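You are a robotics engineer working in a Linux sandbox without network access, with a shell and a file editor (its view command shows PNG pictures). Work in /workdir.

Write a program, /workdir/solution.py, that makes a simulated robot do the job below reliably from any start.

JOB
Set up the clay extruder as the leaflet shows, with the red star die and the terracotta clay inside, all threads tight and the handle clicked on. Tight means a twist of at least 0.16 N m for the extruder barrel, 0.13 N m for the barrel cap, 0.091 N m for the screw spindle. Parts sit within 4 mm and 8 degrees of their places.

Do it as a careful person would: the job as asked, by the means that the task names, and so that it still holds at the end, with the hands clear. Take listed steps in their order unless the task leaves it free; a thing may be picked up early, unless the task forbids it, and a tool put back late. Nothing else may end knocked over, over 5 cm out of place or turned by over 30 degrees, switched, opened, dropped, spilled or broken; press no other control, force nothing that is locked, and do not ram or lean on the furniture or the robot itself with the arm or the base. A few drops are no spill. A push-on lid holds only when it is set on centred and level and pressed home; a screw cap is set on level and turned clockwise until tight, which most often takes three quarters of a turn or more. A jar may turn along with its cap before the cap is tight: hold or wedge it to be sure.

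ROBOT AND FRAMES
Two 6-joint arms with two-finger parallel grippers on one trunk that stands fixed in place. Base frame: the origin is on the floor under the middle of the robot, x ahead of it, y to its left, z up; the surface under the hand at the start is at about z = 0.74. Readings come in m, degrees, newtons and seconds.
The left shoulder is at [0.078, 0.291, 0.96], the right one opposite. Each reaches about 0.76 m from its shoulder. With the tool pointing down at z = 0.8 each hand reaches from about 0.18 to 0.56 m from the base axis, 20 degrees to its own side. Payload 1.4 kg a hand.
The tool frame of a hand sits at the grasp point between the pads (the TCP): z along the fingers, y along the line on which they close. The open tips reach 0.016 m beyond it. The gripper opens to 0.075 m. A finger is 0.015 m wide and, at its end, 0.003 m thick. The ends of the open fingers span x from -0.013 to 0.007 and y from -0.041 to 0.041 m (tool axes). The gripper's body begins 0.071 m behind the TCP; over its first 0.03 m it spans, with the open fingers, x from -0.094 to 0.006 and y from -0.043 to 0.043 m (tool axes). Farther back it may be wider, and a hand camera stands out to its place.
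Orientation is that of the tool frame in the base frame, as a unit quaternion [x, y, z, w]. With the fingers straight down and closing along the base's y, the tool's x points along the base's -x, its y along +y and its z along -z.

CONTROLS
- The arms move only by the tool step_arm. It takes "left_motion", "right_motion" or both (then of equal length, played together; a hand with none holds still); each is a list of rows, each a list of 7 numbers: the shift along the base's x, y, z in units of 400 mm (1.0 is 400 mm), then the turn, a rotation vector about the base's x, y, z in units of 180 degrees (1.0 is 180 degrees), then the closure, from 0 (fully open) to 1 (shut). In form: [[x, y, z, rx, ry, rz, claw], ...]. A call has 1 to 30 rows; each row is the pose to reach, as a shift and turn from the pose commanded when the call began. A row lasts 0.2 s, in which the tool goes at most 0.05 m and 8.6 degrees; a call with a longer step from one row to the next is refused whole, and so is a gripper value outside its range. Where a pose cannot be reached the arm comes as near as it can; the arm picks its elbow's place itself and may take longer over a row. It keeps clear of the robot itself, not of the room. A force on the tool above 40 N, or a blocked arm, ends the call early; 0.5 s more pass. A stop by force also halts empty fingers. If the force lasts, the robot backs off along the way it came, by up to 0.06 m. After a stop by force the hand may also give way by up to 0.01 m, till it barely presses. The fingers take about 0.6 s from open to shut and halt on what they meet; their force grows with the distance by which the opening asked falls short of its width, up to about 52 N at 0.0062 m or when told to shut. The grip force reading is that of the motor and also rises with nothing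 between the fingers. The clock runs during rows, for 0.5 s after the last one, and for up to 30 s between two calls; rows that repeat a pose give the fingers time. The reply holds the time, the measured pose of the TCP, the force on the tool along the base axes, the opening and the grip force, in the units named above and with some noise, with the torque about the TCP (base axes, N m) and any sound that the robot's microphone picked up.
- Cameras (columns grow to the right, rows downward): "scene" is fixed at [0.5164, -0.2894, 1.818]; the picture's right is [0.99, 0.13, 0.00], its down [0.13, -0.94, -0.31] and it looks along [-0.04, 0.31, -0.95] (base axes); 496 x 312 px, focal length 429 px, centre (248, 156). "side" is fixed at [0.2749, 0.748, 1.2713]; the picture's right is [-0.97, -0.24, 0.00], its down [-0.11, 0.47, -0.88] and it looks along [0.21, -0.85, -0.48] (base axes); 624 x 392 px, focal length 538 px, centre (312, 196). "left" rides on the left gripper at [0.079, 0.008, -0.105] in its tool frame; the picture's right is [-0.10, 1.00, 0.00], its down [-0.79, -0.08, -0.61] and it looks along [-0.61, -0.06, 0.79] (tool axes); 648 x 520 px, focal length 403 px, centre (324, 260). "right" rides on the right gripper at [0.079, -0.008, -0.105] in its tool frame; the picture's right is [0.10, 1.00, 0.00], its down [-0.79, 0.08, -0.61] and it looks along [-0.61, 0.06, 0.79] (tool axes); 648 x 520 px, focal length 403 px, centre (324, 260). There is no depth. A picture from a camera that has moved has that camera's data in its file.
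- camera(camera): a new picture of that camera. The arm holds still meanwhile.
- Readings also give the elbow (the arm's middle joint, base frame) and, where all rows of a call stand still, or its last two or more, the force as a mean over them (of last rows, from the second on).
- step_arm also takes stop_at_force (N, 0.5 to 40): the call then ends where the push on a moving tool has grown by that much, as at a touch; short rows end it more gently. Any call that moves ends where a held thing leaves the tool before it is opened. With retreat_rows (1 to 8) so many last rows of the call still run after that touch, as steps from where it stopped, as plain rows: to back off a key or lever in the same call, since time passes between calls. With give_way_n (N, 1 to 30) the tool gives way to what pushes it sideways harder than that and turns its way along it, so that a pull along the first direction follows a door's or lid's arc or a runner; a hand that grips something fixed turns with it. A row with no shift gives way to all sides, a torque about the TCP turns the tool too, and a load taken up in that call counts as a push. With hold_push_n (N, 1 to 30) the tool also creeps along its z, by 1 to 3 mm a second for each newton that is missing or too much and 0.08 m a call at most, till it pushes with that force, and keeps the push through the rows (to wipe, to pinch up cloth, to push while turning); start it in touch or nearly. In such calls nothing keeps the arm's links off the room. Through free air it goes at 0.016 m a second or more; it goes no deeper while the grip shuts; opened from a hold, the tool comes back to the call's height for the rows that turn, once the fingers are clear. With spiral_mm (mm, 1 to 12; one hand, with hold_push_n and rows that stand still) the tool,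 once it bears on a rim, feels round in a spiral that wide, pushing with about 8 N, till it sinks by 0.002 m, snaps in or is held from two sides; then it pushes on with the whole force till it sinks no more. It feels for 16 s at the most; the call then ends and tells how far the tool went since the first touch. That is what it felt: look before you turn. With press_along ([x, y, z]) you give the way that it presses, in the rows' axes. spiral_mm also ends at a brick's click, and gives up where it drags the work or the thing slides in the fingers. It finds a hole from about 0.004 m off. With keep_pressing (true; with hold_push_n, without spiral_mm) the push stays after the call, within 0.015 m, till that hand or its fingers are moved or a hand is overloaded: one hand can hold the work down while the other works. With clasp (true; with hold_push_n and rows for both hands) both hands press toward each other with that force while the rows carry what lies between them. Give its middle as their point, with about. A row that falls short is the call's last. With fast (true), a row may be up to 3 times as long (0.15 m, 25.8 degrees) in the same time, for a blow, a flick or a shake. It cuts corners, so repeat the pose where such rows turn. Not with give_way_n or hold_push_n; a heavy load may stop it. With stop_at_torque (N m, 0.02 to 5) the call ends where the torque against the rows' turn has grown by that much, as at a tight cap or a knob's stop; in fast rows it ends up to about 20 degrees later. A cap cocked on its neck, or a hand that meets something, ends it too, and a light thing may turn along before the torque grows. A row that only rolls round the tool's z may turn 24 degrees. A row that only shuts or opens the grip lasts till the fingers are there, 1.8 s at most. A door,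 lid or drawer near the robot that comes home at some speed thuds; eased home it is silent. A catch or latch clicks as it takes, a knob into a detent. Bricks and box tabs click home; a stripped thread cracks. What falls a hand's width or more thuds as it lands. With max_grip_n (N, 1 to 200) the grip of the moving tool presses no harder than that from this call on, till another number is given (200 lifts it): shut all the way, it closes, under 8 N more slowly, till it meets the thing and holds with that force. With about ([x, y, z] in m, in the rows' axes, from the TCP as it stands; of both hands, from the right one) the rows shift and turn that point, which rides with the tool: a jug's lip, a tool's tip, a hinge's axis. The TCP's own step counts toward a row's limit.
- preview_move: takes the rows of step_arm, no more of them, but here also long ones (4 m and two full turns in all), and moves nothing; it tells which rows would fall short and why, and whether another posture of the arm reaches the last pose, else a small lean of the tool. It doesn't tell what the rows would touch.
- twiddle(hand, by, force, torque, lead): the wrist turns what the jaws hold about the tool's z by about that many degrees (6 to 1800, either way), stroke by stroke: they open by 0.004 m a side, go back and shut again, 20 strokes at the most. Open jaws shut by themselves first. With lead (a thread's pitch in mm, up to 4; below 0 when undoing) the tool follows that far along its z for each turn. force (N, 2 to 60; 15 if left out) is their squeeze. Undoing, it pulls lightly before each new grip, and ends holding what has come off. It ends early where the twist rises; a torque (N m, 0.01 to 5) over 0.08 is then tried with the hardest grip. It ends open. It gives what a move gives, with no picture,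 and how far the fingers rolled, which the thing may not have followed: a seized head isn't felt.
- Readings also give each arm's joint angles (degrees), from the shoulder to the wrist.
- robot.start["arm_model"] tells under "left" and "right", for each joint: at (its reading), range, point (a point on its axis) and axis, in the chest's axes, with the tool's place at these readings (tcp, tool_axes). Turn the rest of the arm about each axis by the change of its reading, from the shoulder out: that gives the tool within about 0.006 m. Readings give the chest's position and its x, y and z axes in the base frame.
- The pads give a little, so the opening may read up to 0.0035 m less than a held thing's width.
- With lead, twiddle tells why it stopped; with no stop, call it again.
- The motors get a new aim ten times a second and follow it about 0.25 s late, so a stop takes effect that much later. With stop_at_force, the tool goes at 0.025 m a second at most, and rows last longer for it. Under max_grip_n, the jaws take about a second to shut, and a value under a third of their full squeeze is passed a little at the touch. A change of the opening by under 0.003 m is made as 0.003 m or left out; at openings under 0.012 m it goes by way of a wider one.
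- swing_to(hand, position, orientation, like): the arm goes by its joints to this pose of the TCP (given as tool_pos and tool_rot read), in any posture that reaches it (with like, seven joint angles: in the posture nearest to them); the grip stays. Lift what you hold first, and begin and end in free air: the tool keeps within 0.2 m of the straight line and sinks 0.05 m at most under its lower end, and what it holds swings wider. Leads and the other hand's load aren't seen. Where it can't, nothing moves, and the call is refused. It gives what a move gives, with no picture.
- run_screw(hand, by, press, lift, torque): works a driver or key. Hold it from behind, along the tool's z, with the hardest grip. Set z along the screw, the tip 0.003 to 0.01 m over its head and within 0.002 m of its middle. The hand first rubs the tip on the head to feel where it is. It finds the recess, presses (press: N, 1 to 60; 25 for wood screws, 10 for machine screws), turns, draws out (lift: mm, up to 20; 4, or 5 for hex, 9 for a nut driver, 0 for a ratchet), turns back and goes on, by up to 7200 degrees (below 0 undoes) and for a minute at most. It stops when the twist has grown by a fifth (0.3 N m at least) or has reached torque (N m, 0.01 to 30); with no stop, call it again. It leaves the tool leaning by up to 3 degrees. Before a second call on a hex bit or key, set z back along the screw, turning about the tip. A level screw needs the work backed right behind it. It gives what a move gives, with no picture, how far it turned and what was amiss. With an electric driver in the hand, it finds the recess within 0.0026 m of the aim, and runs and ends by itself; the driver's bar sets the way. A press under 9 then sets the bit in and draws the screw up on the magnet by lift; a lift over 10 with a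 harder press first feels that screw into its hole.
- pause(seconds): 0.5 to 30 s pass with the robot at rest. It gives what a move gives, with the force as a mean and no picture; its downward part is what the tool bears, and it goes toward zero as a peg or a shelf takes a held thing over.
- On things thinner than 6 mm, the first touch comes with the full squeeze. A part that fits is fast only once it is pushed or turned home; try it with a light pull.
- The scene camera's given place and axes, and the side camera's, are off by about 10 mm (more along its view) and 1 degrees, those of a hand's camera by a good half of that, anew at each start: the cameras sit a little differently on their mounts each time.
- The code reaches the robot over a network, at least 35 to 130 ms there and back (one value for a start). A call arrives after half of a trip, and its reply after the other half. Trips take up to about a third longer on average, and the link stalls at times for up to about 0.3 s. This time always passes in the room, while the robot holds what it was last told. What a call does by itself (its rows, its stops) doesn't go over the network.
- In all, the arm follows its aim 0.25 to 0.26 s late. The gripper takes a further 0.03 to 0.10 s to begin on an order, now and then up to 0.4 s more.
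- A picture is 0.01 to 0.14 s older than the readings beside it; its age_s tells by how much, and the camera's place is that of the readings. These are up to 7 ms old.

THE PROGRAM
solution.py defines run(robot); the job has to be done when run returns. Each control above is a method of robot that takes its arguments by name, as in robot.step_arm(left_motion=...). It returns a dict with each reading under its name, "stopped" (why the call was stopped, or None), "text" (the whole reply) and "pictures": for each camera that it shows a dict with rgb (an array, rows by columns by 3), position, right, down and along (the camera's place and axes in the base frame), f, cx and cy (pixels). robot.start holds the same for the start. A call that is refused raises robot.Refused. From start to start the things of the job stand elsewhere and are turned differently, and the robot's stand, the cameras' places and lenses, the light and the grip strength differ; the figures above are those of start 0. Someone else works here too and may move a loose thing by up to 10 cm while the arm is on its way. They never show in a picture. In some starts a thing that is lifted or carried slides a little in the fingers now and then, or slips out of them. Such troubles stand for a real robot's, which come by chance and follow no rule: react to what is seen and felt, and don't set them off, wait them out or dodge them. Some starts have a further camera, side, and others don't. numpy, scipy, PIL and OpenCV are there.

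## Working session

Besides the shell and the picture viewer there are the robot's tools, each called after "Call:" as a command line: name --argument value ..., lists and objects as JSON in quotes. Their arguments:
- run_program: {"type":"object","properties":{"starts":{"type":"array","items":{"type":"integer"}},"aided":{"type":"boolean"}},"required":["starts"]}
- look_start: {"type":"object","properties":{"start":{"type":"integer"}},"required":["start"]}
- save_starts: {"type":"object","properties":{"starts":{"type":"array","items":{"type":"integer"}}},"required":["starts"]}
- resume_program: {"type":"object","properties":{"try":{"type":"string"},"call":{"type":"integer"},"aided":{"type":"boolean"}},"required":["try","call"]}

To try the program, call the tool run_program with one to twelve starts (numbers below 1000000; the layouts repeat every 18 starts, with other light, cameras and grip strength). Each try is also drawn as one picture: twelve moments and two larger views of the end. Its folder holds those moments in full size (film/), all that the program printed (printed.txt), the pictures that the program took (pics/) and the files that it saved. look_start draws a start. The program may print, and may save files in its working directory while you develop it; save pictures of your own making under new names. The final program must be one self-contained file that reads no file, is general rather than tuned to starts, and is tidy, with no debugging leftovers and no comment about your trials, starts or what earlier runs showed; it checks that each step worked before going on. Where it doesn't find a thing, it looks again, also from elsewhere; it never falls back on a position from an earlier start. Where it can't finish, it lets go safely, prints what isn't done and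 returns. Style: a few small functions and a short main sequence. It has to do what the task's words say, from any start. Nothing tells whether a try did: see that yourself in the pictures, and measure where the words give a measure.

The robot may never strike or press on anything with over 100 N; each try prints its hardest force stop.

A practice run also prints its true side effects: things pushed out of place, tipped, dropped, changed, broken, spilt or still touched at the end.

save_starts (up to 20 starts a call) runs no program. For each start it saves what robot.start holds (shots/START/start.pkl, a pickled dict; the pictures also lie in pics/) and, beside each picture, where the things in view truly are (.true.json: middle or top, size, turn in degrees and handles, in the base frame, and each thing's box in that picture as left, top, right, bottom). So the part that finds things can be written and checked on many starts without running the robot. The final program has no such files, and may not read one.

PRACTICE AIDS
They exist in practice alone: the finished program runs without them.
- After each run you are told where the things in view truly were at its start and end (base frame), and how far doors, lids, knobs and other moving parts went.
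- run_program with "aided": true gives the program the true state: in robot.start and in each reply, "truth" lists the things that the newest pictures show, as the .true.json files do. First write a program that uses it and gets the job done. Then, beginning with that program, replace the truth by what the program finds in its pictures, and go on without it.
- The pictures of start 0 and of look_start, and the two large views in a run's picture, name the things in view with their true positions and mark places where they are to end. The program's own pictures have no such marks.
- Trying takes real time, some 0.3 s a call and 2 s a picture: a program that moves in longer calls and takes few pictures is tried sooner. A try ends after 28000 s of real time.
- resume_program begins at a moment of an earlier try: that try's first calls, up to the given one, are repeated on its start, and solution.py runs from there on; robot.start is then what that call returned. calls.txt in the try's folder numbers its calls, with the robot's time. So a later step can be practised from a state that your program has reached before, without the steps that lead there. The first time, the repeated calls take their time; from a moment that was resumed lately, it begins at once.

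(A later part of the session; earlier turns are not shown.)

View /workdir/v/a.png

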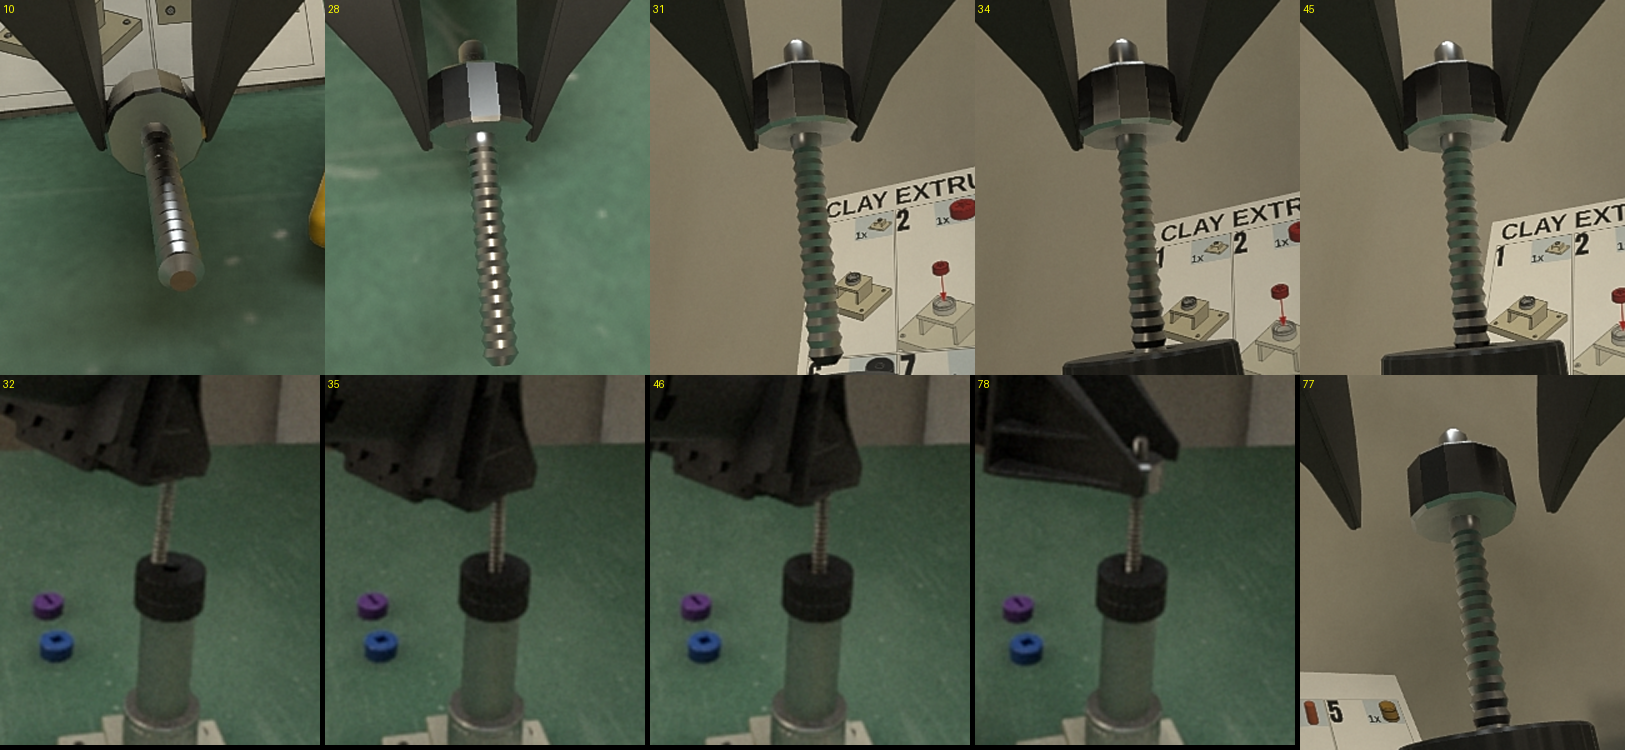

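```bash
cd /workdir && ls && wc -l src/*.py && cat src/a_geom.py src/b_arm.py
```

```text
bak
build.py
cal_fits.pkl
ck_hover.pkl
closeups.pkl
dev.py
e1.py
e2.py
e3.py
e4.py
e5.py
kin0.py
kin1.py
lg.sh
lib0.py
m1.py
m2.py
m3.py
m4.py
m5.py
m6.py
m7.py
mont.py
pics
plot.py
pv.py
rp.py
runs
shots
show.py
sights.pkl
sim.py
solution.py
src
stand_fits.pkl
start0
t_K.py
t_c1.py
t_c2.py
t_c3.py
t_c4.py
t_c5.py
t_cal.py
t_cl.py
t_col.py
t_crop.py
t_f1.py
t_f2.py
t_f3.py
t_fing.py
t_fing2.py
t_fr.py
t_geo.py
t_j.py
t_k2.py
t_kin.py
t_kp.py
t_lag.py
t_lay.py
t_m1.py
t_m2.py
t_p1.py
t_plan.py
t_pnp.py
t_prof.py
t_s1.py
t_s10.py
t_s2.py
t_s3.py
t_s4.py
t_s5.py
t_s6.py
t_s7.py
t_s8.py
t_s9.py
t_stand.py
tm.py
two.sh
tx.py
v
vis0.py
zoom.py
  152 src/a_geom.py
  216 src/b_arm.py
  170 src/c_view.py
   79 src/d_cal.py
   68 src/e_parts.py
   74 src/f_room.py
   94 src/g_plan.py
   36 src/h_cell.py
   87 src/i_finding.py
   87 src/j_handling.py
  150 src/k_building.py
   60 src/x_dev.py
 1273 total
"""Sets up the clay extruder: die, barrel, clay, piston, cap, spindle and handle.

Lengths are in mm and angles in degrees; a pose is a 4 x 4 matrix in the base frame.
The left arm assembles. The right arm fetches far parts and watches from the side.
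"""
import collections
import itertools
import math

import cv2
import numpy as np
from numpy.linalg import inv, norm
from scipy.spatial import ConvexHull, cKDTree
from scipy.spatial.transform import Rotation

TABLE = 740.0


class Setback(Exception):
    """A step did not work."""


# ---------------------------------------------------------------- poses and shapes

def frame(x=0.0, y=0.0, z=0.0, rx=0.0, ry=0.0, rz=0.0):
    """The pose with this shift and this rotation vector."""
    pose = np.eye(4)
    pose[:3, :3] = cv2.Rodrigues(np.radians([rx, ry, rz]))[0]
    pose[:3, 3] = x, y, z
    return pose


def apply(pose, points):
    return np.asarray(points) @ pose[:3, :3].T + pose[:3, 3]


def change(start, end):
    """The shift and the rotation vector, in base axes, from one pose to another."""
    turn = Rotation.from_matrix(end[:3, :3] @ start[:3, :3].T).as_rotvec(degrees=True)
    return np.r_[end[:3, 3] - start[:3, 3], turn]


def changed(pose, step):
    moved = frame(0, 0, 0, *step[3:]) @ pose
    moved[:3, 3] = pose[:3, 3] + step[:3]
    return moved


def raised(pose, height):
    return frame(z=height) @ pose


def line(start, end, pace=30.0):
    """Poses along the straight way to end, at most pace mm or pace / 5 degrees apart."""
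    step = change(start, end)
    count = math.ceil(max(norm(step[:3]), 5 * norm(step[3:]), 1e-6) / pace)
    return [changed(start, step * (i + 1) / count) for i in range(count)]


def pointing(yaw, pitch):
    """A tool that points down, pitched forward and then turned about the vertical."""
    return frame(rz=yaw) @ frame(ry=180 - pitch)


def heading(pose):
    """The yaw of a tool pose."""
    return math.degrees(math.atan2(-pose[0, 1], pose[1, 1]))


class Solid:
    """A convex body."""

    def __init__(self, points):
        hull = ConvexHull(np.array(points, float))
        self.corners = hull.points[hull.vertices]
        self.planes = np.unique(hull.equations.round(4), axis=0)

    def hides(self, eye, points, grow):
        """Whether the solid, grown a little, stands between the eye and each point."""
        along = (points - eye) @ self.planes[:, :3].T
        reach = grow - self.planes[:, :3] @ eye - self.planes[:, 3]
        cuts = reach / np.where(abs(along) < 1e-9, 1e-9, along)
        enter = np.where(along < 0, cuts, 0).max(1)
        leave = np.where(along >= 0, cuts, 9).min(1)
        return (enter < leave) & (enter < 1 - 2 / norm(points - eye, axis=1))


def disc(radius, low, high, bevel=0.5, sides=48):
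    rings = [(radius - bevel, low), (radius, low + bevel), (radius, high - bevel), (radius - bevel, high)]
    angles = np.arange(sides) * 2 * np.pi / sides
    return Solid([(r * math.cos(a), r * math.sin(a), z) for r, z in rings for a in angles])


def box(low, high, bevel=0.5):
    middle, half = np.add(high, low) / 2, np.subtract(high, low) / 2
    return Solid([middle + (half - bevel * (1 - axis)) * side
                  for side in itertools.product((-1, 1), repeat=3) for axis in np.eye(3)])


class Body:
    """Solids at a pose; tint is the range of their colour, if they have but one."""

    def __init__(self, solids, pose=None, tint=None):
        self.solids, self.pose, self.tint = list(solids), pose, tint

    @property
    def middle(self):
        corners = np.vstack([solid.corners for solid in self.solids])
        return apply(self.pose, (corners.min(0) + corners.max(0)) / 2)

    def contour(self, view, spacing):
        """Points that the view sees on the solids' borders, each with the border's direction."""
        eye, found = apply(inv(self.pose), view.pose[:3, 3]), []
        for solid in self.solids:
            pixels = view.pixels(solid.corners, self.pose)
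            ring = cv2.convexHull(pixels.astype(np.float32), returnPoints=False)[:, 0]
            marks = along_line(solid.corners[[*ring, ring[0]]], view, self.pose, spacing)
            for other in self.solids:
                if other is not solid:
                    marks = marks[~other.hides(eye, marks[:, :3], 0.4)]
            found.append(marks)
        return np.vstack(found)


class Fingers(Body):
    """The two fingers of a gripper, with the border that its own camera sees."""

    BORDER = [(-36.2, 1.25, -20), (-5.8, 0, 14.8), (6.8, 0, 14.8), (6.8, 2.8, 14.8), (6.8, 5.1, 2), (6.8, 6.1, -4),
              (6.8, 7.6, -12), (6.8, 13, -25)]

    def __init__(self, pose, gap):
        tip = [(x, y, z) for z, back, thick in ((15, -6, 3), (-4, -24, 7)) for x in (6, back) for y in (0, thick)]
        shank = tip[4:] + [(x, y, z) for z in (-55, -75) for x in (6, -75) for y in (0, 32)]
        self.sides = [np.array([1, side, 1]) for side in (1, -1)]
        self.aside = np.array([0, gap / 2, 0])
        super().__init__([Solid((piece + self.aside) * side) for piece in (tip, shank) for side in self.sides], pose)

    def contour(self, view, spacing):
        return np.vstack([along_line(((self.BORDER + self.aside) * side)[::side[1]], view, self.pose, spacing)
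                          for side in self.sides])


def along_line(corners, view, pose, spacing):
    """Rows of (point, normal in the picture), spacing pixels apart along a polyline."""
    sides = np.diff(view.pixels(corners, pose), axis=0)
    lengths = norm(sides, axis=1)
    marks = np.arange(spacing / 2, min(lengths.sum(), 4000), spacing)
    k = np.searchsorted(lengths.cumsum(), marks)
    left = ((lengths.cumsum()[k] - marks) / lengths[k])[:, None]
    return np.c_[corners[k] * left + corners[k + 1] * (1 - left), sides[k, ::-1] * [1, -1] / lengths[k, None]]


# ---------------------------------------------------------------- arms

JOINT_LOW = np.array([-148, -88, 28, -88, 2, -118.0])
JOINT_HIGH = np.array([173, 118, 175, 88, 178, 118.0])
FRICTION = np.array([0.55, 1.3, 0.95, 0.9, 0.9, 0.9])      # by which a moving link trails its aim
SAG = np.array([0, -0.1, -0.25, 0, 0, 0])
STIFFNESS = np.array([1.4, 1.4, 1.4, 0.7, 0.175, 0.175])    # N m for each degree
UPPER_ARM, FOREARM, WRIST, HAND = 264.0, (245.0, 60.0), 74.0, (44.0, 0.0, 166.3)
OPEN = 75.0


def links(sign, q, errors=np.zeros((6, 3))):
    """The poses of an arm's six links and of its tool; sign is 1 for the left arm, -1 for the right."""
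    places = errors + [(60, 300 * sign, 960), (20, 0, 0), (0, 0, UPPER_ARM), (FOREARM[0], 0, FOREARM[1]),
                       (WRIST, 0, 0), (0, 0, 0)]
    turns = [(0, 0, -sign * q[0]), (0, q[1], 0), (0, q[2] - 90, 0), (0, q[3], 0),
             (0, 0, sign * (q[4] - 90)), (-sign * q[5], 0, 0)]
    steps = [frame(*place, *turn) for place, turn in zip(places, turns)] + [frame(HAND[2], 0, -HAND[0], ry=90)]
    return list(itertools.accumulate(steps, np.matmul))


def angles(sign, pose):
    """The joint angles for a tool pose. Out of reach, the elbow comes out below its range."""
    x, y, z = apply(pose, np.negative(HAND)) - (60, 300 * sign, 960)
    azimuth = math.degrees(math.atan2(y, x))
    tool = frame(rz=-azimuth)[:3, :3] @ pose[:3, :3]
    pitch = (math.degrees(math.atan2(-tool[2, 2], tool[0, 2])) + 90) % 360 - 90
    side = math.degrees(math.asin(max(-1, min(1, tool[1, 2]))))
    out = math.hypot(x, y) - 20 - WRIST * math.cos(math.radians(pitch))
    up = z + WRIST * math.sin(math.radians(pitch))
    lower = math.hypot(*FOREARM)
    span = min(max(math.hypot(out, up), 50), UPPER_ARM + lower - 0.01)
    lean = math.acos((UPPER_ARM**2 + span**2 - lower**2) / (2 * UPPER_ARM * span))
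    bend = math.acos((UPPER_ARM**2 + lower**2 - span**2) / (2 * UPPER_ARM * lower))
    shoulder = math.degrees(math.atan2(out, up) - lean)
    elbow = 180 - math.degrees(bend - math.atan2(FOREARM[1], FOREARM[0]))
    rest = (frame(ry=pitch) @ frame(rz=side) @ frame(ry=90))[:3, :3].T @ tool
    roll = math.degrees(math.atan2(rest[1, 0], rest[0, 0]))
    return np.array([-sign * azimuth, shoulder, elbow, pitch + 90 - shoulder - elbow, 90 + sign * side, -sign * roll])


def camera_pose(picture):
    u, _, vt = np.linalg.svd(np.transpose([picture["right"], picture["down"], picture["along"]]))
    pose = frame(*np.multiply(picture["position"], 1000))
    pose[:3, :3] = u @ vt
    return pose


class Arm:
    """An arm that moves in true coordinates: its calibration and its friction are allowed for."""

    def __init__(self, robot, side):
        self.robot, self.side, self.sign = robot, side, 1 if side == "left" else -1
        self.zero, self.errors = np.zeros(6), np.zeros((6, 3))
        self.take(robot.start)
        self.aim, self.load, self.claw = self.joints.copy(), np.zeros(6), 0.0
        self.leads = np.array([SAG + FRICTION, SAG - FRICTION])
        self.drawn_mount = inv(links(self.sign, self.joints)[-1]) @ camera_pose(robot.start["pictures"][side])
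        self.mount = self.drawn_mount
        self.home = self.joints_for(frame(270, 400 * self.sign, 980) @ pointing(10 * self.sign, 0))

    def take(self, reply):
        read = frame(*np.multiply(reply[self.side + "_tool_pos"], 1000))
        read[:3, :3] = Rotation.from_quat(reply[self.side + "_tool_rot"]).as_matrix()
        self.joints, self.gap, self.reply = angles(self.sign, read), 1000 * reply[self.side + "_finger_gap"], reply

    def tool_at(self, joints):
        return links(self.sign, joints + self.zero, self.errors)[-1]

    @property
    def pose(self):
        return self.tool_at(self.joints)

    def joints_for(self, pose):
        wanted = pose
        for _ in range(3):
            q = angles(self.sign, wanted) - self.zero
            if q[2] < 20:
                break
            wanted = wanted @ inv(self.tool_at(q)) @ pose
        return q

    def slack(self, pose):
        """By about how many degrees a tool pose stays inside the joints' ranges and off the robot's own body."""
        q = angles(self.sign, pose) - self.zero
        x, y, _ = apply(pose, self.mount[:3, 3])
        return min((q - JOINT_LOW).min(), (JOINT_HIGH - q).min(), (math.hypot(x - 60, max(abs(y) - 300, 0)) - 100) / 3)

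    def send(self, aims, claws, **options):
        """Plays one row for each set of aimed joint angles."""
        start = links(self.sign, self.aim)[-1]
        rows = [[*(change(start, links(self.sign, q)[-1]) / [400, 400, 400, 180, 180, 180]).tolist(), claw]
                for q, claw in zip(aims, claws)]
        reply = self.robot.step_arm(**{self.side + "_motion": rows}, **options)
        self.aim = np.array(aims[-1])
        return reply

    def spaced(self, aims):
        """The aims, with as many between them as the longest step of a row calls for."""
        rows = []
        for a, b in zip([self.aim, *aims], aims):
            count, excess = 1, 2
            while excess > 1:
                poses = [links(self.sign, q)[-1] for q in np.linspace(a, b, count + 1)]
                excess = max(max(norm(step[:3]) / 48, norm(step[3:]) / 8.4) for step in map(change, poses, poses[1:]))
                count = math.ceil(count * max(excess, 1))
            rows += list(np.linspace(a, b, count + 1)[1:])
        return rows

    def follow(self, way, rest=1, free=True, gap=None, push=0.0, **options):
        """Takes the links through these joint angles, aiming ahead by friction; False if stopped.

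        With gap the fingers go there first. With push the tool bears straight down with that force.
        After a move in free air the aim is eased, and the friction is learned from what was missed.
        """
        aims, last, run, claw = [], self.joints, np.zeros(6), self.claw
        lead = self.aim - self.load - last
        if gap is not None:
            aims = [last + self.leads.mean(0)] * 2 if self.load.any() else []
            self.claw, self.load = float(1 - gap / OPEN), np.zeros(6)
        waiting = len(self.spaced(aims))
        aims += [aims[-1] if aims else self.aim] * (gap is not None)
        if push and not self.load.any():
            aims += [last + lead + share * push * self.give(last) for share in (0.5, 1)]
        for q in way:
            step = q - last
            run = np.where((step * run >= 0) | (abs(step) < 0.1), run + step, step)
            wanted = np.select([run > 0.05, run < -0.05], self.leads, lead)
            self.load = push * self.give(q) if push else np.zeros(6)
            if abs(wanted - lead).max() > 0.5:
                aims.append(last + wanted + self.load)
            aims.append(q + wanted + self.load)
            last, lead = q, wanted
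        aims = self.spaced(aims + aims[-1:] * (rest + free) + [last + self.leads.mean(0)] * free)
        claws = [claw] * waiting + [self.claw] * (len(aims) - waiting)
        for i in range(0, len(aims), 30):
            reply = self.send(aims[i:i + 30], claws[i:i + 30], **options)
            self.take(reply)
            if reply["stopped"] or "out of reach" in reply["text"]:
                self.aim, self.load = self.joints, np.zeros(6)
                return False
        missed = last - self.joints
        LOG(self.side, 'missed', missed, 'run', np.clip(run, -9, 9).round(1))
        if free:
            self.leads += np.clip(0.5 * missed, -0.4, 0.4) * [run > 0.05, run < -0.05]
        return True

    def rest_here(self):
        """Makes the present pose the commanded one; after a stop the command is not known."""
        self.aim = self.joints
        self.take(self.robot.swing_to(hand=self.side, position=self.reply[self.side + "_tool_pos"],
                                      orientation=self.reply[self.side + "_tool_rot"],
                                      like=self.reply[self.side + "_joint angles"]))

    def straight(self, *poses, pace=30.0):
        return [self.joints_for(pose) for a, b in zip((self.pose,) + poses, poses) for pose in line(a, b, pace)]

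    def play(self, way, **options):
        if not self.follow(way, **options):
            raise Setback(f"the {self.side} arm was stopped: {self.reply['stopped'] or 'out of reach'}")

    def move(self, *poses, pace=30.0, **options):
        self.play(self.straight(*poses, pace=pace), **options)

    def slopes(self, point, q=None):
        """How a degree at each joint shifts and turns the tool's point; one column for each joint."""
        q = self.joints if q is None else q
        here = self.tool_at(q) @ frame(*point)
        return np.transpose([change(here, self.tool_at(q + step) @ frame(*point)) for step in np.eye(6)])

    def give(self, q):
        """By how far each joint is aimed past its place for each newton of downward push."""
        return -self.slopes((0, 0, 8), q)[2] * np.degrees(0.001) / STIFFNESS

    def settle(self, pose, point=(0, 0, 0), within=1.0, hover=0.0, tries=7):
        """Brings the tool's point to where the pose puts it, moving only joints that are worth their scatter.

        With hover it stays that much higher, where the shoulder alone can lower it to the place.
        """
        for _ in range(tries):
            slopes, weights = self.slopes(point), np.diag([1, 1, 0.3 if hover else 0.6, 0.5, 0.5, 0.3])
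            sink = slopes[:, 1] / slopes[2, 1]
            weights[:2, 2] = -sink[:2] * bool(hover)
            miss = weights @ (change(self.pose @ frame(*point), pose @ frame(*point)) + hover * sink)
            LOG('settle', miss, round(norm(miss), 2))
            if norm(miss[:3]) < within and norm(miss[3:]) < 1:
                break
            options = []
            for used in list(itertools.product((0, 1), repeat=6))[1:]:
                moving = weights @ slopes * used
                step = np.linalg.lstsq(moving, miss, rcond=1e-6)[0]
                options.append((norm(miss - moving @ step) ** 2 + norm(0.2 * moving) ** 2, step))
            self.play([self.joints + min(options, key=lambda option: option[0])[1]])

    def sink(self, depth, point=(0, 0, 0), **options):
        """Lowers the tool's point by the shoulder alone, which keeps it from swaying."""
        step = np.eye(6)[1] * -depth / self.slopes(point)[2, 1]
        return self.follow(list(np.linspace(self.joints, self.joints + step, 2 + int(abs(depth) / 3))[1:]), **options)

    def grip(self, gap, force=200):
        """Opens to gap; 0 shuts the fingers with that force."""
        self.follow([], free=False, gap=gap, max_grip_n=force)

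    def look(self):
        return View(self.robot.camera(camera=self.side)["pictures"][self.side], self)

    def eye_on(self, target, yaw, pitch, distance, aside=14.0):
        """The tool pose from which the camera sees target at that distance, clear of the fingertips."""
        pose = pointing(yaw, pitch)
        seen = apply(self.mount @ frame(rx=aside), (0, 0, distance))
        return frame(*(np.array(target) - apply(pose, seen))) @ pose

    def bearing(self, point):
        return math.degrees(math.atan2(point[1] - 300 * self.sign, point[0] - 60))
```

```bash
cd /workdir && cat src/c_view.py src/d_cal.py src/e_parts.py
```

```text
# ---------------------------------------------------------------- pictures and outline fitting

class View:
    """A picture, its camera's pose, and its colours as measured against the table's green."""

    def __init__(self, picture, arm=None):
        self.focus, self.centre = picture["f"], np.array([picture["cx"], picture["cy"]]) - 0.5
        self.pose, self.arm, self.screens = camera_pose(picture), arm, []
        rgb = cv2.GaussianBlur(picture["rgb"].astype(np.float32), (0, 0), 0.7)
        self.rgb = picture["rgb"]
        self.size = np.array(rgb.shape[1::-1])
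        red, green, blue = np.log(rgb + 12).transpose(2, 0, 1)
        cool, warm = green - red, green - blue
        table = (cool > 0.12) & (cool < 0.45) & (warm > 0.05) & (warm < 0.45)
        self.colours = [c - np.median(c[table]) for c in (cool, warm, (red + green + blue) / 3)]
        self.off_green = np.clip(np.hypot(*self.colours[:2]) / 0.2, 0, 1)
        self.shades = rgb @ np.float32([[1 / 3, -2, 0], [1 / 3, 2, 2], [1 / 3, 0, -2]])
        if arm:
            self.joints = angles(arm.sign, self.pose @ inv(arm.drawn_mount))
            self.own_fingers = Fingers(None, arm.gap)
            self.screens.append(self.own_fingers)
            self.locate()

    def locate(self):
        """Places a hand camera by its arm's present calibration."""
        self.own_fingers.pose = self.arm.tool_at(self.joints)
        self.pose = self.own_fingers.pose @ self.arm.mount

    def pixels(self, points, pose=np.eye(4)):
        seen = apply(inv(self.pose) @ pose, points)
        return seen[..., :2] / np.maximum(seen[..., 2:], 1) * self.focus + self.centre

    def shows(self, pixels, border=4):
        return ((pixels > border) & (pixels < self.size - 1 - border)).all(-1)

    def likeness(self, tint):
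        """How well each pixel suits a tint: the ranges of coolness, warmth and lightness."""
        if tint is None:
            return self.off_green
        beyond = sum(np.maximum(np.maximum(low - c, c - high), 0) for c, (low, high) in zip(self.colours, tint))
        return self.off_green * np.clip(1 - beyond / 0.15, 0, 1)

    def clear_of(self, bodies, margin):
        """1 at the pixels that lie that many pixels or more from these bodies and from the gripper, else 0."""
        mask = np.ones(self.size[::-1], np.float32)
        mask[int(0.85 * self.size[1]):] = 0
        for body in [self.own_fingers, *bodies]:
            for solid in body.solids:
                hull = cv2.convexHull(self.pixels(solid.corners, body.pose).clip(-5000, 5000).astype(np.int32))
                cv2.polylines(cv2.fillConvexPoly(mask, hull, 0), [hull], True, 0, 2 * margin)
        return mask

    def outline(self, body, spacing=3.0):
        """The points of the body that lie on its visible outline, and their normals in the picture."""
        marks = body.contour(self, spacing)
        marks = marks[self.shows(self.pixels(marks[:, :3], body.pose))]
        for screen in self.screens:
            if screen is not body:
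                eye = apply(inv(screen.pose), self.pose[:3, 3])
                for solid in screen.solids:
                    marks = marks[~solid.hides(eye, apply(inv(screen.pose) @ body.pose, marks[:, :3]), 1.2)]
        return marks[:, :3], marks[:, 3:]

    def edges(self, body, reach):
        """For each outline point the nearest edge across it: (points, normals, pixels, weights)."""
        points, normals = self.outline(body)
        pixels = self.pixels(points, body.pose)
        if not len(points):
            return points, normals, pixels, np.zeros(0)
        steps = np.arange(-2 * reach - 1, 2 * reach + 1.01, 0.5)
        across = pixels[:, None] + steps[:, None] * normals[:, None]
        along = (normals[:, ::-1] * [1, -1])[:, None]
        profile = sum(sample(self.shades, across + k * along) for k in (-1, 0, 1)) / 3
        slope = norm(profile[:, 2:] - profile[:, :-2], axis=2) / (profile[..., 0].mean(1, keepdims=True) + 50)
        peaks = (slope[:, 1:-1] >= slope[:, :-2]) & (slope[:, 1:-1] > slope[:, 2:])
        inside, outside = (sample(self.off_green, across[:, 2:-2] + k * normals[:, None]) for k in (-2, 3))
        merit = np.minimum(slope[:, 1:-1], 0.08) * peaks * np.exp(-0.5 * (steps[2:-2] / reach) ** 2)
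        merit *= 0.15 + np.maximum(inside - outside, 0)
        best = merit.argmax(1)
        before, top, after = (slope[np.arange(len(best)), best + k] for k in range(3))
        offsets = steps[best + 2] + 0.25 * (before - after) / np.minimum(before - 2 * top + after, -1e-6) * merit.any(1)
        return points, normals, pixels + offsets[:, None] * normals, np.clip((top - 0.015) / 0.05, 0, 1) * merit.any(1)

    def misses(self, body, edges):
        points, normals, pixels, _ = edges
        return ((self.pixels(points, body.pose) - pixels) * normals).sum(1)

    def slide(self, body, poses, reach):
        """Of these poses and the picture shifts, takes what lays the body best on its colour: (merit, shift)."""
        band = max(3, 5 * self.focus / norm(poses[0][:3, 3] - self.pose[:3, 3])) if body.tint else 3
        inner = cv2.GaussianBlur(self.likeness(body.tint), (0, 0), band / 2.2)
        outer = (inner + cv2.GaussianBlur(self.off_green, (0, 0), band / 2.2)) / 2
        shifts = np.mgrid[-reach:reach:band / 1.5, -reach:reach:band / 1.5].reshape(2, -1).T
        best = (0.0, np.zeros(2), poses[0])
        for body.pose in poses:
            points, normals = self.outline(body, 1.6 * band)
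            eye = apply(inv(body.pose), self.pose[:3, 3])
            rim = ~np.any([solid.hides(eye, 2 * points - eye, -0.5) for solid in body.solids], 0) | (not body.tint)
            if rim.sum() > 5:
                pixels, normals = self.pixels(points[rim], body.pose) + shifts[:, None], normals[rim]
                merit = (sample(inner, pixels - band * normals) - sample(outer, pixels + band * normals)).mean(1)
                if merit.max() > best[0]:
                    best = (merit.max(), shifts[merit.argmax()], body.pose)
        body.pose = best[2]
        return best[:2]

    def turn_onto(self, body, reach):
        """Turns the camera so that the body's outline lies on the border of the green; gives the merit."""
        merit, shift = self.slide(body, [body.pose], reach)
        self.pose = self.pose @ frame(0, 0, 0, *np.degrees([shift[1], -shift[0], 0]) / self.focus)
        return merit

    def shift_onto(self, body, poses, reach):
        """Puts the body at the best of these poses, shifted by up to reach mm to where it shows; gives the merit."""
        merit, shift = self.slide(body, poses, reach * self.focus / norm(poses[0][:3, 3] - self.pose[:3, 3]))
        ray = self.pose[:3, :3] @ np.r_[(self.pixels(body.middle) + shift - self.centre) / self.focus, 1]
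        way = body.middle - self.pose[:3, 3]
        body.pose = frame(*ray * way[2] / ray[2] - way) @ body.pose
        return merit


def best_views(views, body, count):
    """The nearest and steepest of the views in which nothing hides the body."""
    def worth(view):
        way = body.middle - view.pose[:3, 3]
        return (len(view.outline(body)[0]) / max(len(body.contour(view, 3)), 1)) ** 4 * -way[2] / norm(way) ** 2
    return [view for view in sorted(views, key=worth, reverse=True)[:count] if worth(view) > 3e-4]


def sample(image, pixels):
    return cv2.remap(image, pixels.astype(np.float32), None, cv2.INTER_LINEAR, borderMode=cv2.BORDER_REPLICATE)


def solve(misses, x, spread, scale, rounds=2):
    """Robust least squares for x, which is expected to be 0 give or take spread."""
    for _ in range(rounds):
        now = misses(x)
        slopes = np.array([(misses(x + step * 1e-3) - now) * 1e3 for step in np.diag(spread)])
        weighted = slopes / (1 + (now / scale) ** 2)
        x = x - spread * np.linalg.solve(weighted @ slopes.T + np.eye(len(x)), weighted @ now + x / spread)
    return x


def track(pairs, arrange, spread, start=None, reaches=(5, 3, 2, 1.5, 1)):
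    """Finds the x for which arrange(x) lays each (view, body) on its edges; gives the shares that fit."""
    spread = np.maximum(spread, 1e-4)
    x = np.zeros(len(spread)) if start is None else np.array(start, float)
    for reach in reaches:
        arrange(x)
        edges = [view.edges(body, reach) for view, body in pairs]

        def misses(x):
            arrange(x)
            return np.concatenate([view.misses(body, e) * e[3] for (view, body), e in zip(pairs, edges)])
        x = solve(misses, x, spread, reach / 2)
    arrange(x)
    return [((abs(view.misses(body, e)) < 1) & (e[3] > 0.2)).sum() / max(len(e[3]), 15)
            for (view, body), e in zip(pairs, edges)]


def nudging(*items):
    """An arrange function that shifts and turns each (thing, pivot pose) by six numbers of x."""
    before = [inv(pivot) @ thing.pose for thing, pivot in items]

    def arrange(x):
        for (thing, pivot), local, step in zip(items, before, np.reshape(x, (-1, 6))):
            thing.pose = pivot @ frame(*step) @ local
    return arrange


# ---------------------------------------------------------------- calibration

STAND = [box((-50, -65, 1.6), (55, 65, 15.7), 0.7), box((-28.1, -32.1, 45.6), (30, 32.1, 51.9)),
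         disc(16.75, 51.9, 65.9, 0.7), box((-18, 26, 15.7), (27, 32, 45.6)), box((-18, -32, 15.7), (27, -26, 45.6))]


def fit_mount(view):
    """Finds how the hand camera sits on its gripper from the outline of the open fingers."""
    arm = view.arm

    def arrange(x):
        arm.mount = arm.drawn_mount @ frame(*x)
        view.locate()
    guesses = []
    for depth in range(-21, 22, 3):
        arrange([0, 0, depth])
        merit, shift = view.slide(view.own_fingers, [view.own_fingers.pose], 54)
        guesses.append((merit, [*(-shift / view.focus * (135 - depth)), depth, 0, 0, 0]))
    return track([(view, view.own_fingers)], arrange, [5, 5, 6, 0.3, 0.3, 0.4], max(guesses)[1])[0] > 0.75


def fit_camera(view, stand, reach):
    """Corrects the view's pose by the outline of the stand; gives the share of the outline that fits."""
    start, results = view.pose, []
    for depth, turn in itertools.product((0, -12, 12), (0, -4, 4)):
        view.pose = stand.pose @ frame(rz=turn) @ inv(stand.pose) @ start @ frame(z=depth)
        results.append((view.turn_onto(stand, reach), view.pose))
    view.pose = max(results, key=lambda result: result[0])[1]
    return track([(view, stand)], nudging((view, stand.pose)), [8, 8, 8, 2, 2, 2], reaches=(6, 4, 3, 2, 1.5, 1, 1))[0]


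def spread_out(candidates, count):
    """That many of the joint postures, as unlike each other as can be, in an order with short ways."""
    chosen = candidates[:1]
    while len(chosen) < min(count, len(candidates)):
        chosen.append(max(candidates, key=lambda q: min(norm(q - other) for other in chosen)))
    order = [chosen.pop(0)]
    while chosen:
        order.append(chosen.pop(int(np.argmin([norm(q - order[-1]) for q in chosen]))))
    return order


def views_round(arm, target):
    """Pictures of the target from several sides."""
    postures = []
    for distance in (300, 240, 380, 450, 520):
        poses = [arm.eye_on(target, arm.bearing(target) + yaw, pitch, distance)
                 for yaw in (0, -25, 25, -50, 50) for pitch in (10, -8, 25, 38)]
        if distance < 400 or len(postures) < 10:
            postures += [arm.joints_for(pose) for pose in poses if pose[2, 3] > TABLE + 135 and arm.slack(pose) > 8]
    for q in spread_out(postures, 9):
        arm.play([q])
        yield arm.look()


def calibrate(arm, stand, views, stand_spread):
    """Fits the arm's zeros, link errors and camera mount, and the stand's place, to pictures of the stand."""
    mount, place, sights = arm.mount, stand.pose, []
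    spread = np.r_[[0.6] * 3, [2.5] * 3, 12, 8, 4, [2] * 15, [0.7] * 3, [0.3] * 3, stand_spread]

    def misses(x):
        arm.zero, arm.errors, arm.mount = x[:6], x[6:24].reshape(6, 3), frame(*x[24:30]) @ mount
        stand.pose = place @ frame(x[30], x[31], rz=x[32])
        return np.ravel([change(stand.pose, arm.tool_at(q) @ arm.mount @ sight) / np.repeat([0.6, 0.14], 3)
                         for q, sight in sights])
    x, error = np.zeros(len(spread)), 0
    for view in itertools.chain(best_views(views, stand, 2), views_round(arm, stand.middle)):
        view.locate()
        share = fit_camera(view, stand, 30 if sights else 80)
        LOG(arm.side, 'stand view', round(share, 2))
        if share > 0.72:
            sights.append((view.joints, inv(view.pose) @ stand.pose))
            x = solve(misses, solve(misses, x, spread, 100, 1), spread, 3, 1)
            error = np.median(abs(misses(x)))
    LOG(arm.side, 'calibrated', len(sights), round(error, 2), arm.zero, stand.pose[:3, 3], round(heading(stand.pose), 1))
    if len(sights) < 4 or error > 3:
        raise Setback(f"the {arm.side} arm could not be calibrated")


# ---------------------------------------------------------------- parts

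# Tints: the ranges of coolness, warmth and lightness, as measured against the table.
RED, TERRACOTTA = ((-3, -0.6), (-0.3, 0.12), (-3, 3)), ((-1.15, -0.65), (0.25, 0.8), (-3, 3))
YELLOW, BLACK = ((-0.7, -0.2), (0.45, 3), (-3, 3)), ((-0.45, -0.1), (-0.35, 0.05), (-3, -0.3))
STEEL, CREAM = ((-0.4, 0), (-0.3, 0.05), (-3, 3)), ((-0.4, -0.15), (-0.2, 0.05), (-0.2, 3))

Thread = collections.namedtuple("Thread", "lead pitch hold twist")   # pitch, hold: of the grasp; twist in N m


class Part(Body):
    """A part. Its frame has the origin in the middle of its lower end, and z upward as it is built in.

    tilts: the ways it can lie on the table. width, force: of the grip. pinch: the point of the tool
    that goes to the height hold on its axis. entry, landing, seat: how high over the table its lower
    end is when it meets the rim, when it has gone in, and when it is home.
    """

    def __init__(self, name, solids, tint, tilts, width, force, pinch, hold, entry, landing, seat, thread=None):
        super().__init__(solids, tint=tint)
        self.name, self.width, self.force, self.thread = name, width, force, thread
        self.pinch, self.hold = np.array(pinch, float), hold
        self.entry, self.landing, self.seat = entry, landing, seat
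        corners = np.vstack([solid.corners for solid in solids])
        self.height, self.radius = corners[:, 2].max(), norm(corners[:, :2], axis=1).max()
        self.round = np.ptp(corners[:, 0]) < 1.2 * np.ptp(corners[:, 1])
        self.rests = [frame(ry=tilt) @ frame(z=-self.height / 2) for tilt in tilts]
        self.rests = [raised(rest, TABLE - apply(rest, corners)[:, 2].min()) for rest in self.rests]
        self.points = filling(solids)
        self.held = None

    def lyings(self, spot, step):
        """The poses in which it can lie at that spot of the table, step degrees apart."""
        return [frame(*spot, rz=yaw) @ rest for rest in self.rests
                for yaw in ((0,) if self.round and abs(rest[2, 2]) > 0.7 else range(0, 360, step))]

    def grasp(self, pitch, hold=None):
        """The tool's pose in the part's frame when it pinches the axis."""
        return frame(z=hold or self.hold) @ pointing(0, pitch) @ frame(*-self.pinch)


def filling(solids, step=4.0):
    """Points that fill the solids."""
    found = []
    for solid in solids:
        low, high = solid.corners.min(0), solid.corners.max(0)
        axes = [np.linspace(a + 0.5, b - 0.5, math.ceil((b - a) / step) + 1) for a, b in zip(low, high)]
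        grid = np.stack(np.meshgrid(*axes), -1).reshape(-1, 3)
        found.append(grid[(grid @ solid.planes[:, :3].T + solid.planes[:, 3]).max(1) < 1])
    return np.vstack(found)


def kit():
    """The parts in the leaflet's order."""
    return [
        Part("die", [disc(12.8, 0, 13, 0.6)], RED, [0], 25.6, 20, (2, 0, 12), 9.5, 66, 61.7, 61.7),
        Part("barrel", [disc(21.3, 0, 22.3), disc(15, 22.3, 95, 1.4)], STEEL, [95], 30, 45, (0, 0, 6), 56,
             66, 62.5, 56.7, Thread(2, 45, 70, 0.32)),
        Part("clay", [disc(10, 0, 49.5, 1.5)], TERRACOTTA, [0], 20, 5, (1, 0, 10), 39, 152, 130, 75),
        Part("piston", [disc(10.7, 0, 22, 1.2)], YELLOW, [0], 21.4, 20, (2, 0, 12), 17.5, 152, 143, 125),
        Part("cap", [disc(19.4, 0, 22)], BLACK, [0], 38.8, 45, (1, 0, 9), 12, 152, 148, 142, Thread(2, 45, 12, 0.28)),
        Part("spindle", [disc(3.8, 0, 51.5, 0.8), disc(13.2, 51.5, 67), disc(3.5, 67, 79, 0.8)], STEEL, [90], 26, 45,
             (0, 0, 9), 59, 164, 160.3, 148.4, Thread(3, 55, 59, 0.2)),
        Part("handle", [disc(11.5, 0, 12), box((-42, -11, 12), (42, 11, 24), 2.3)], YELLOW, [0], 22, 45, (1, 0, 10), 17,
             227.4, 218, 216),
    ]
```

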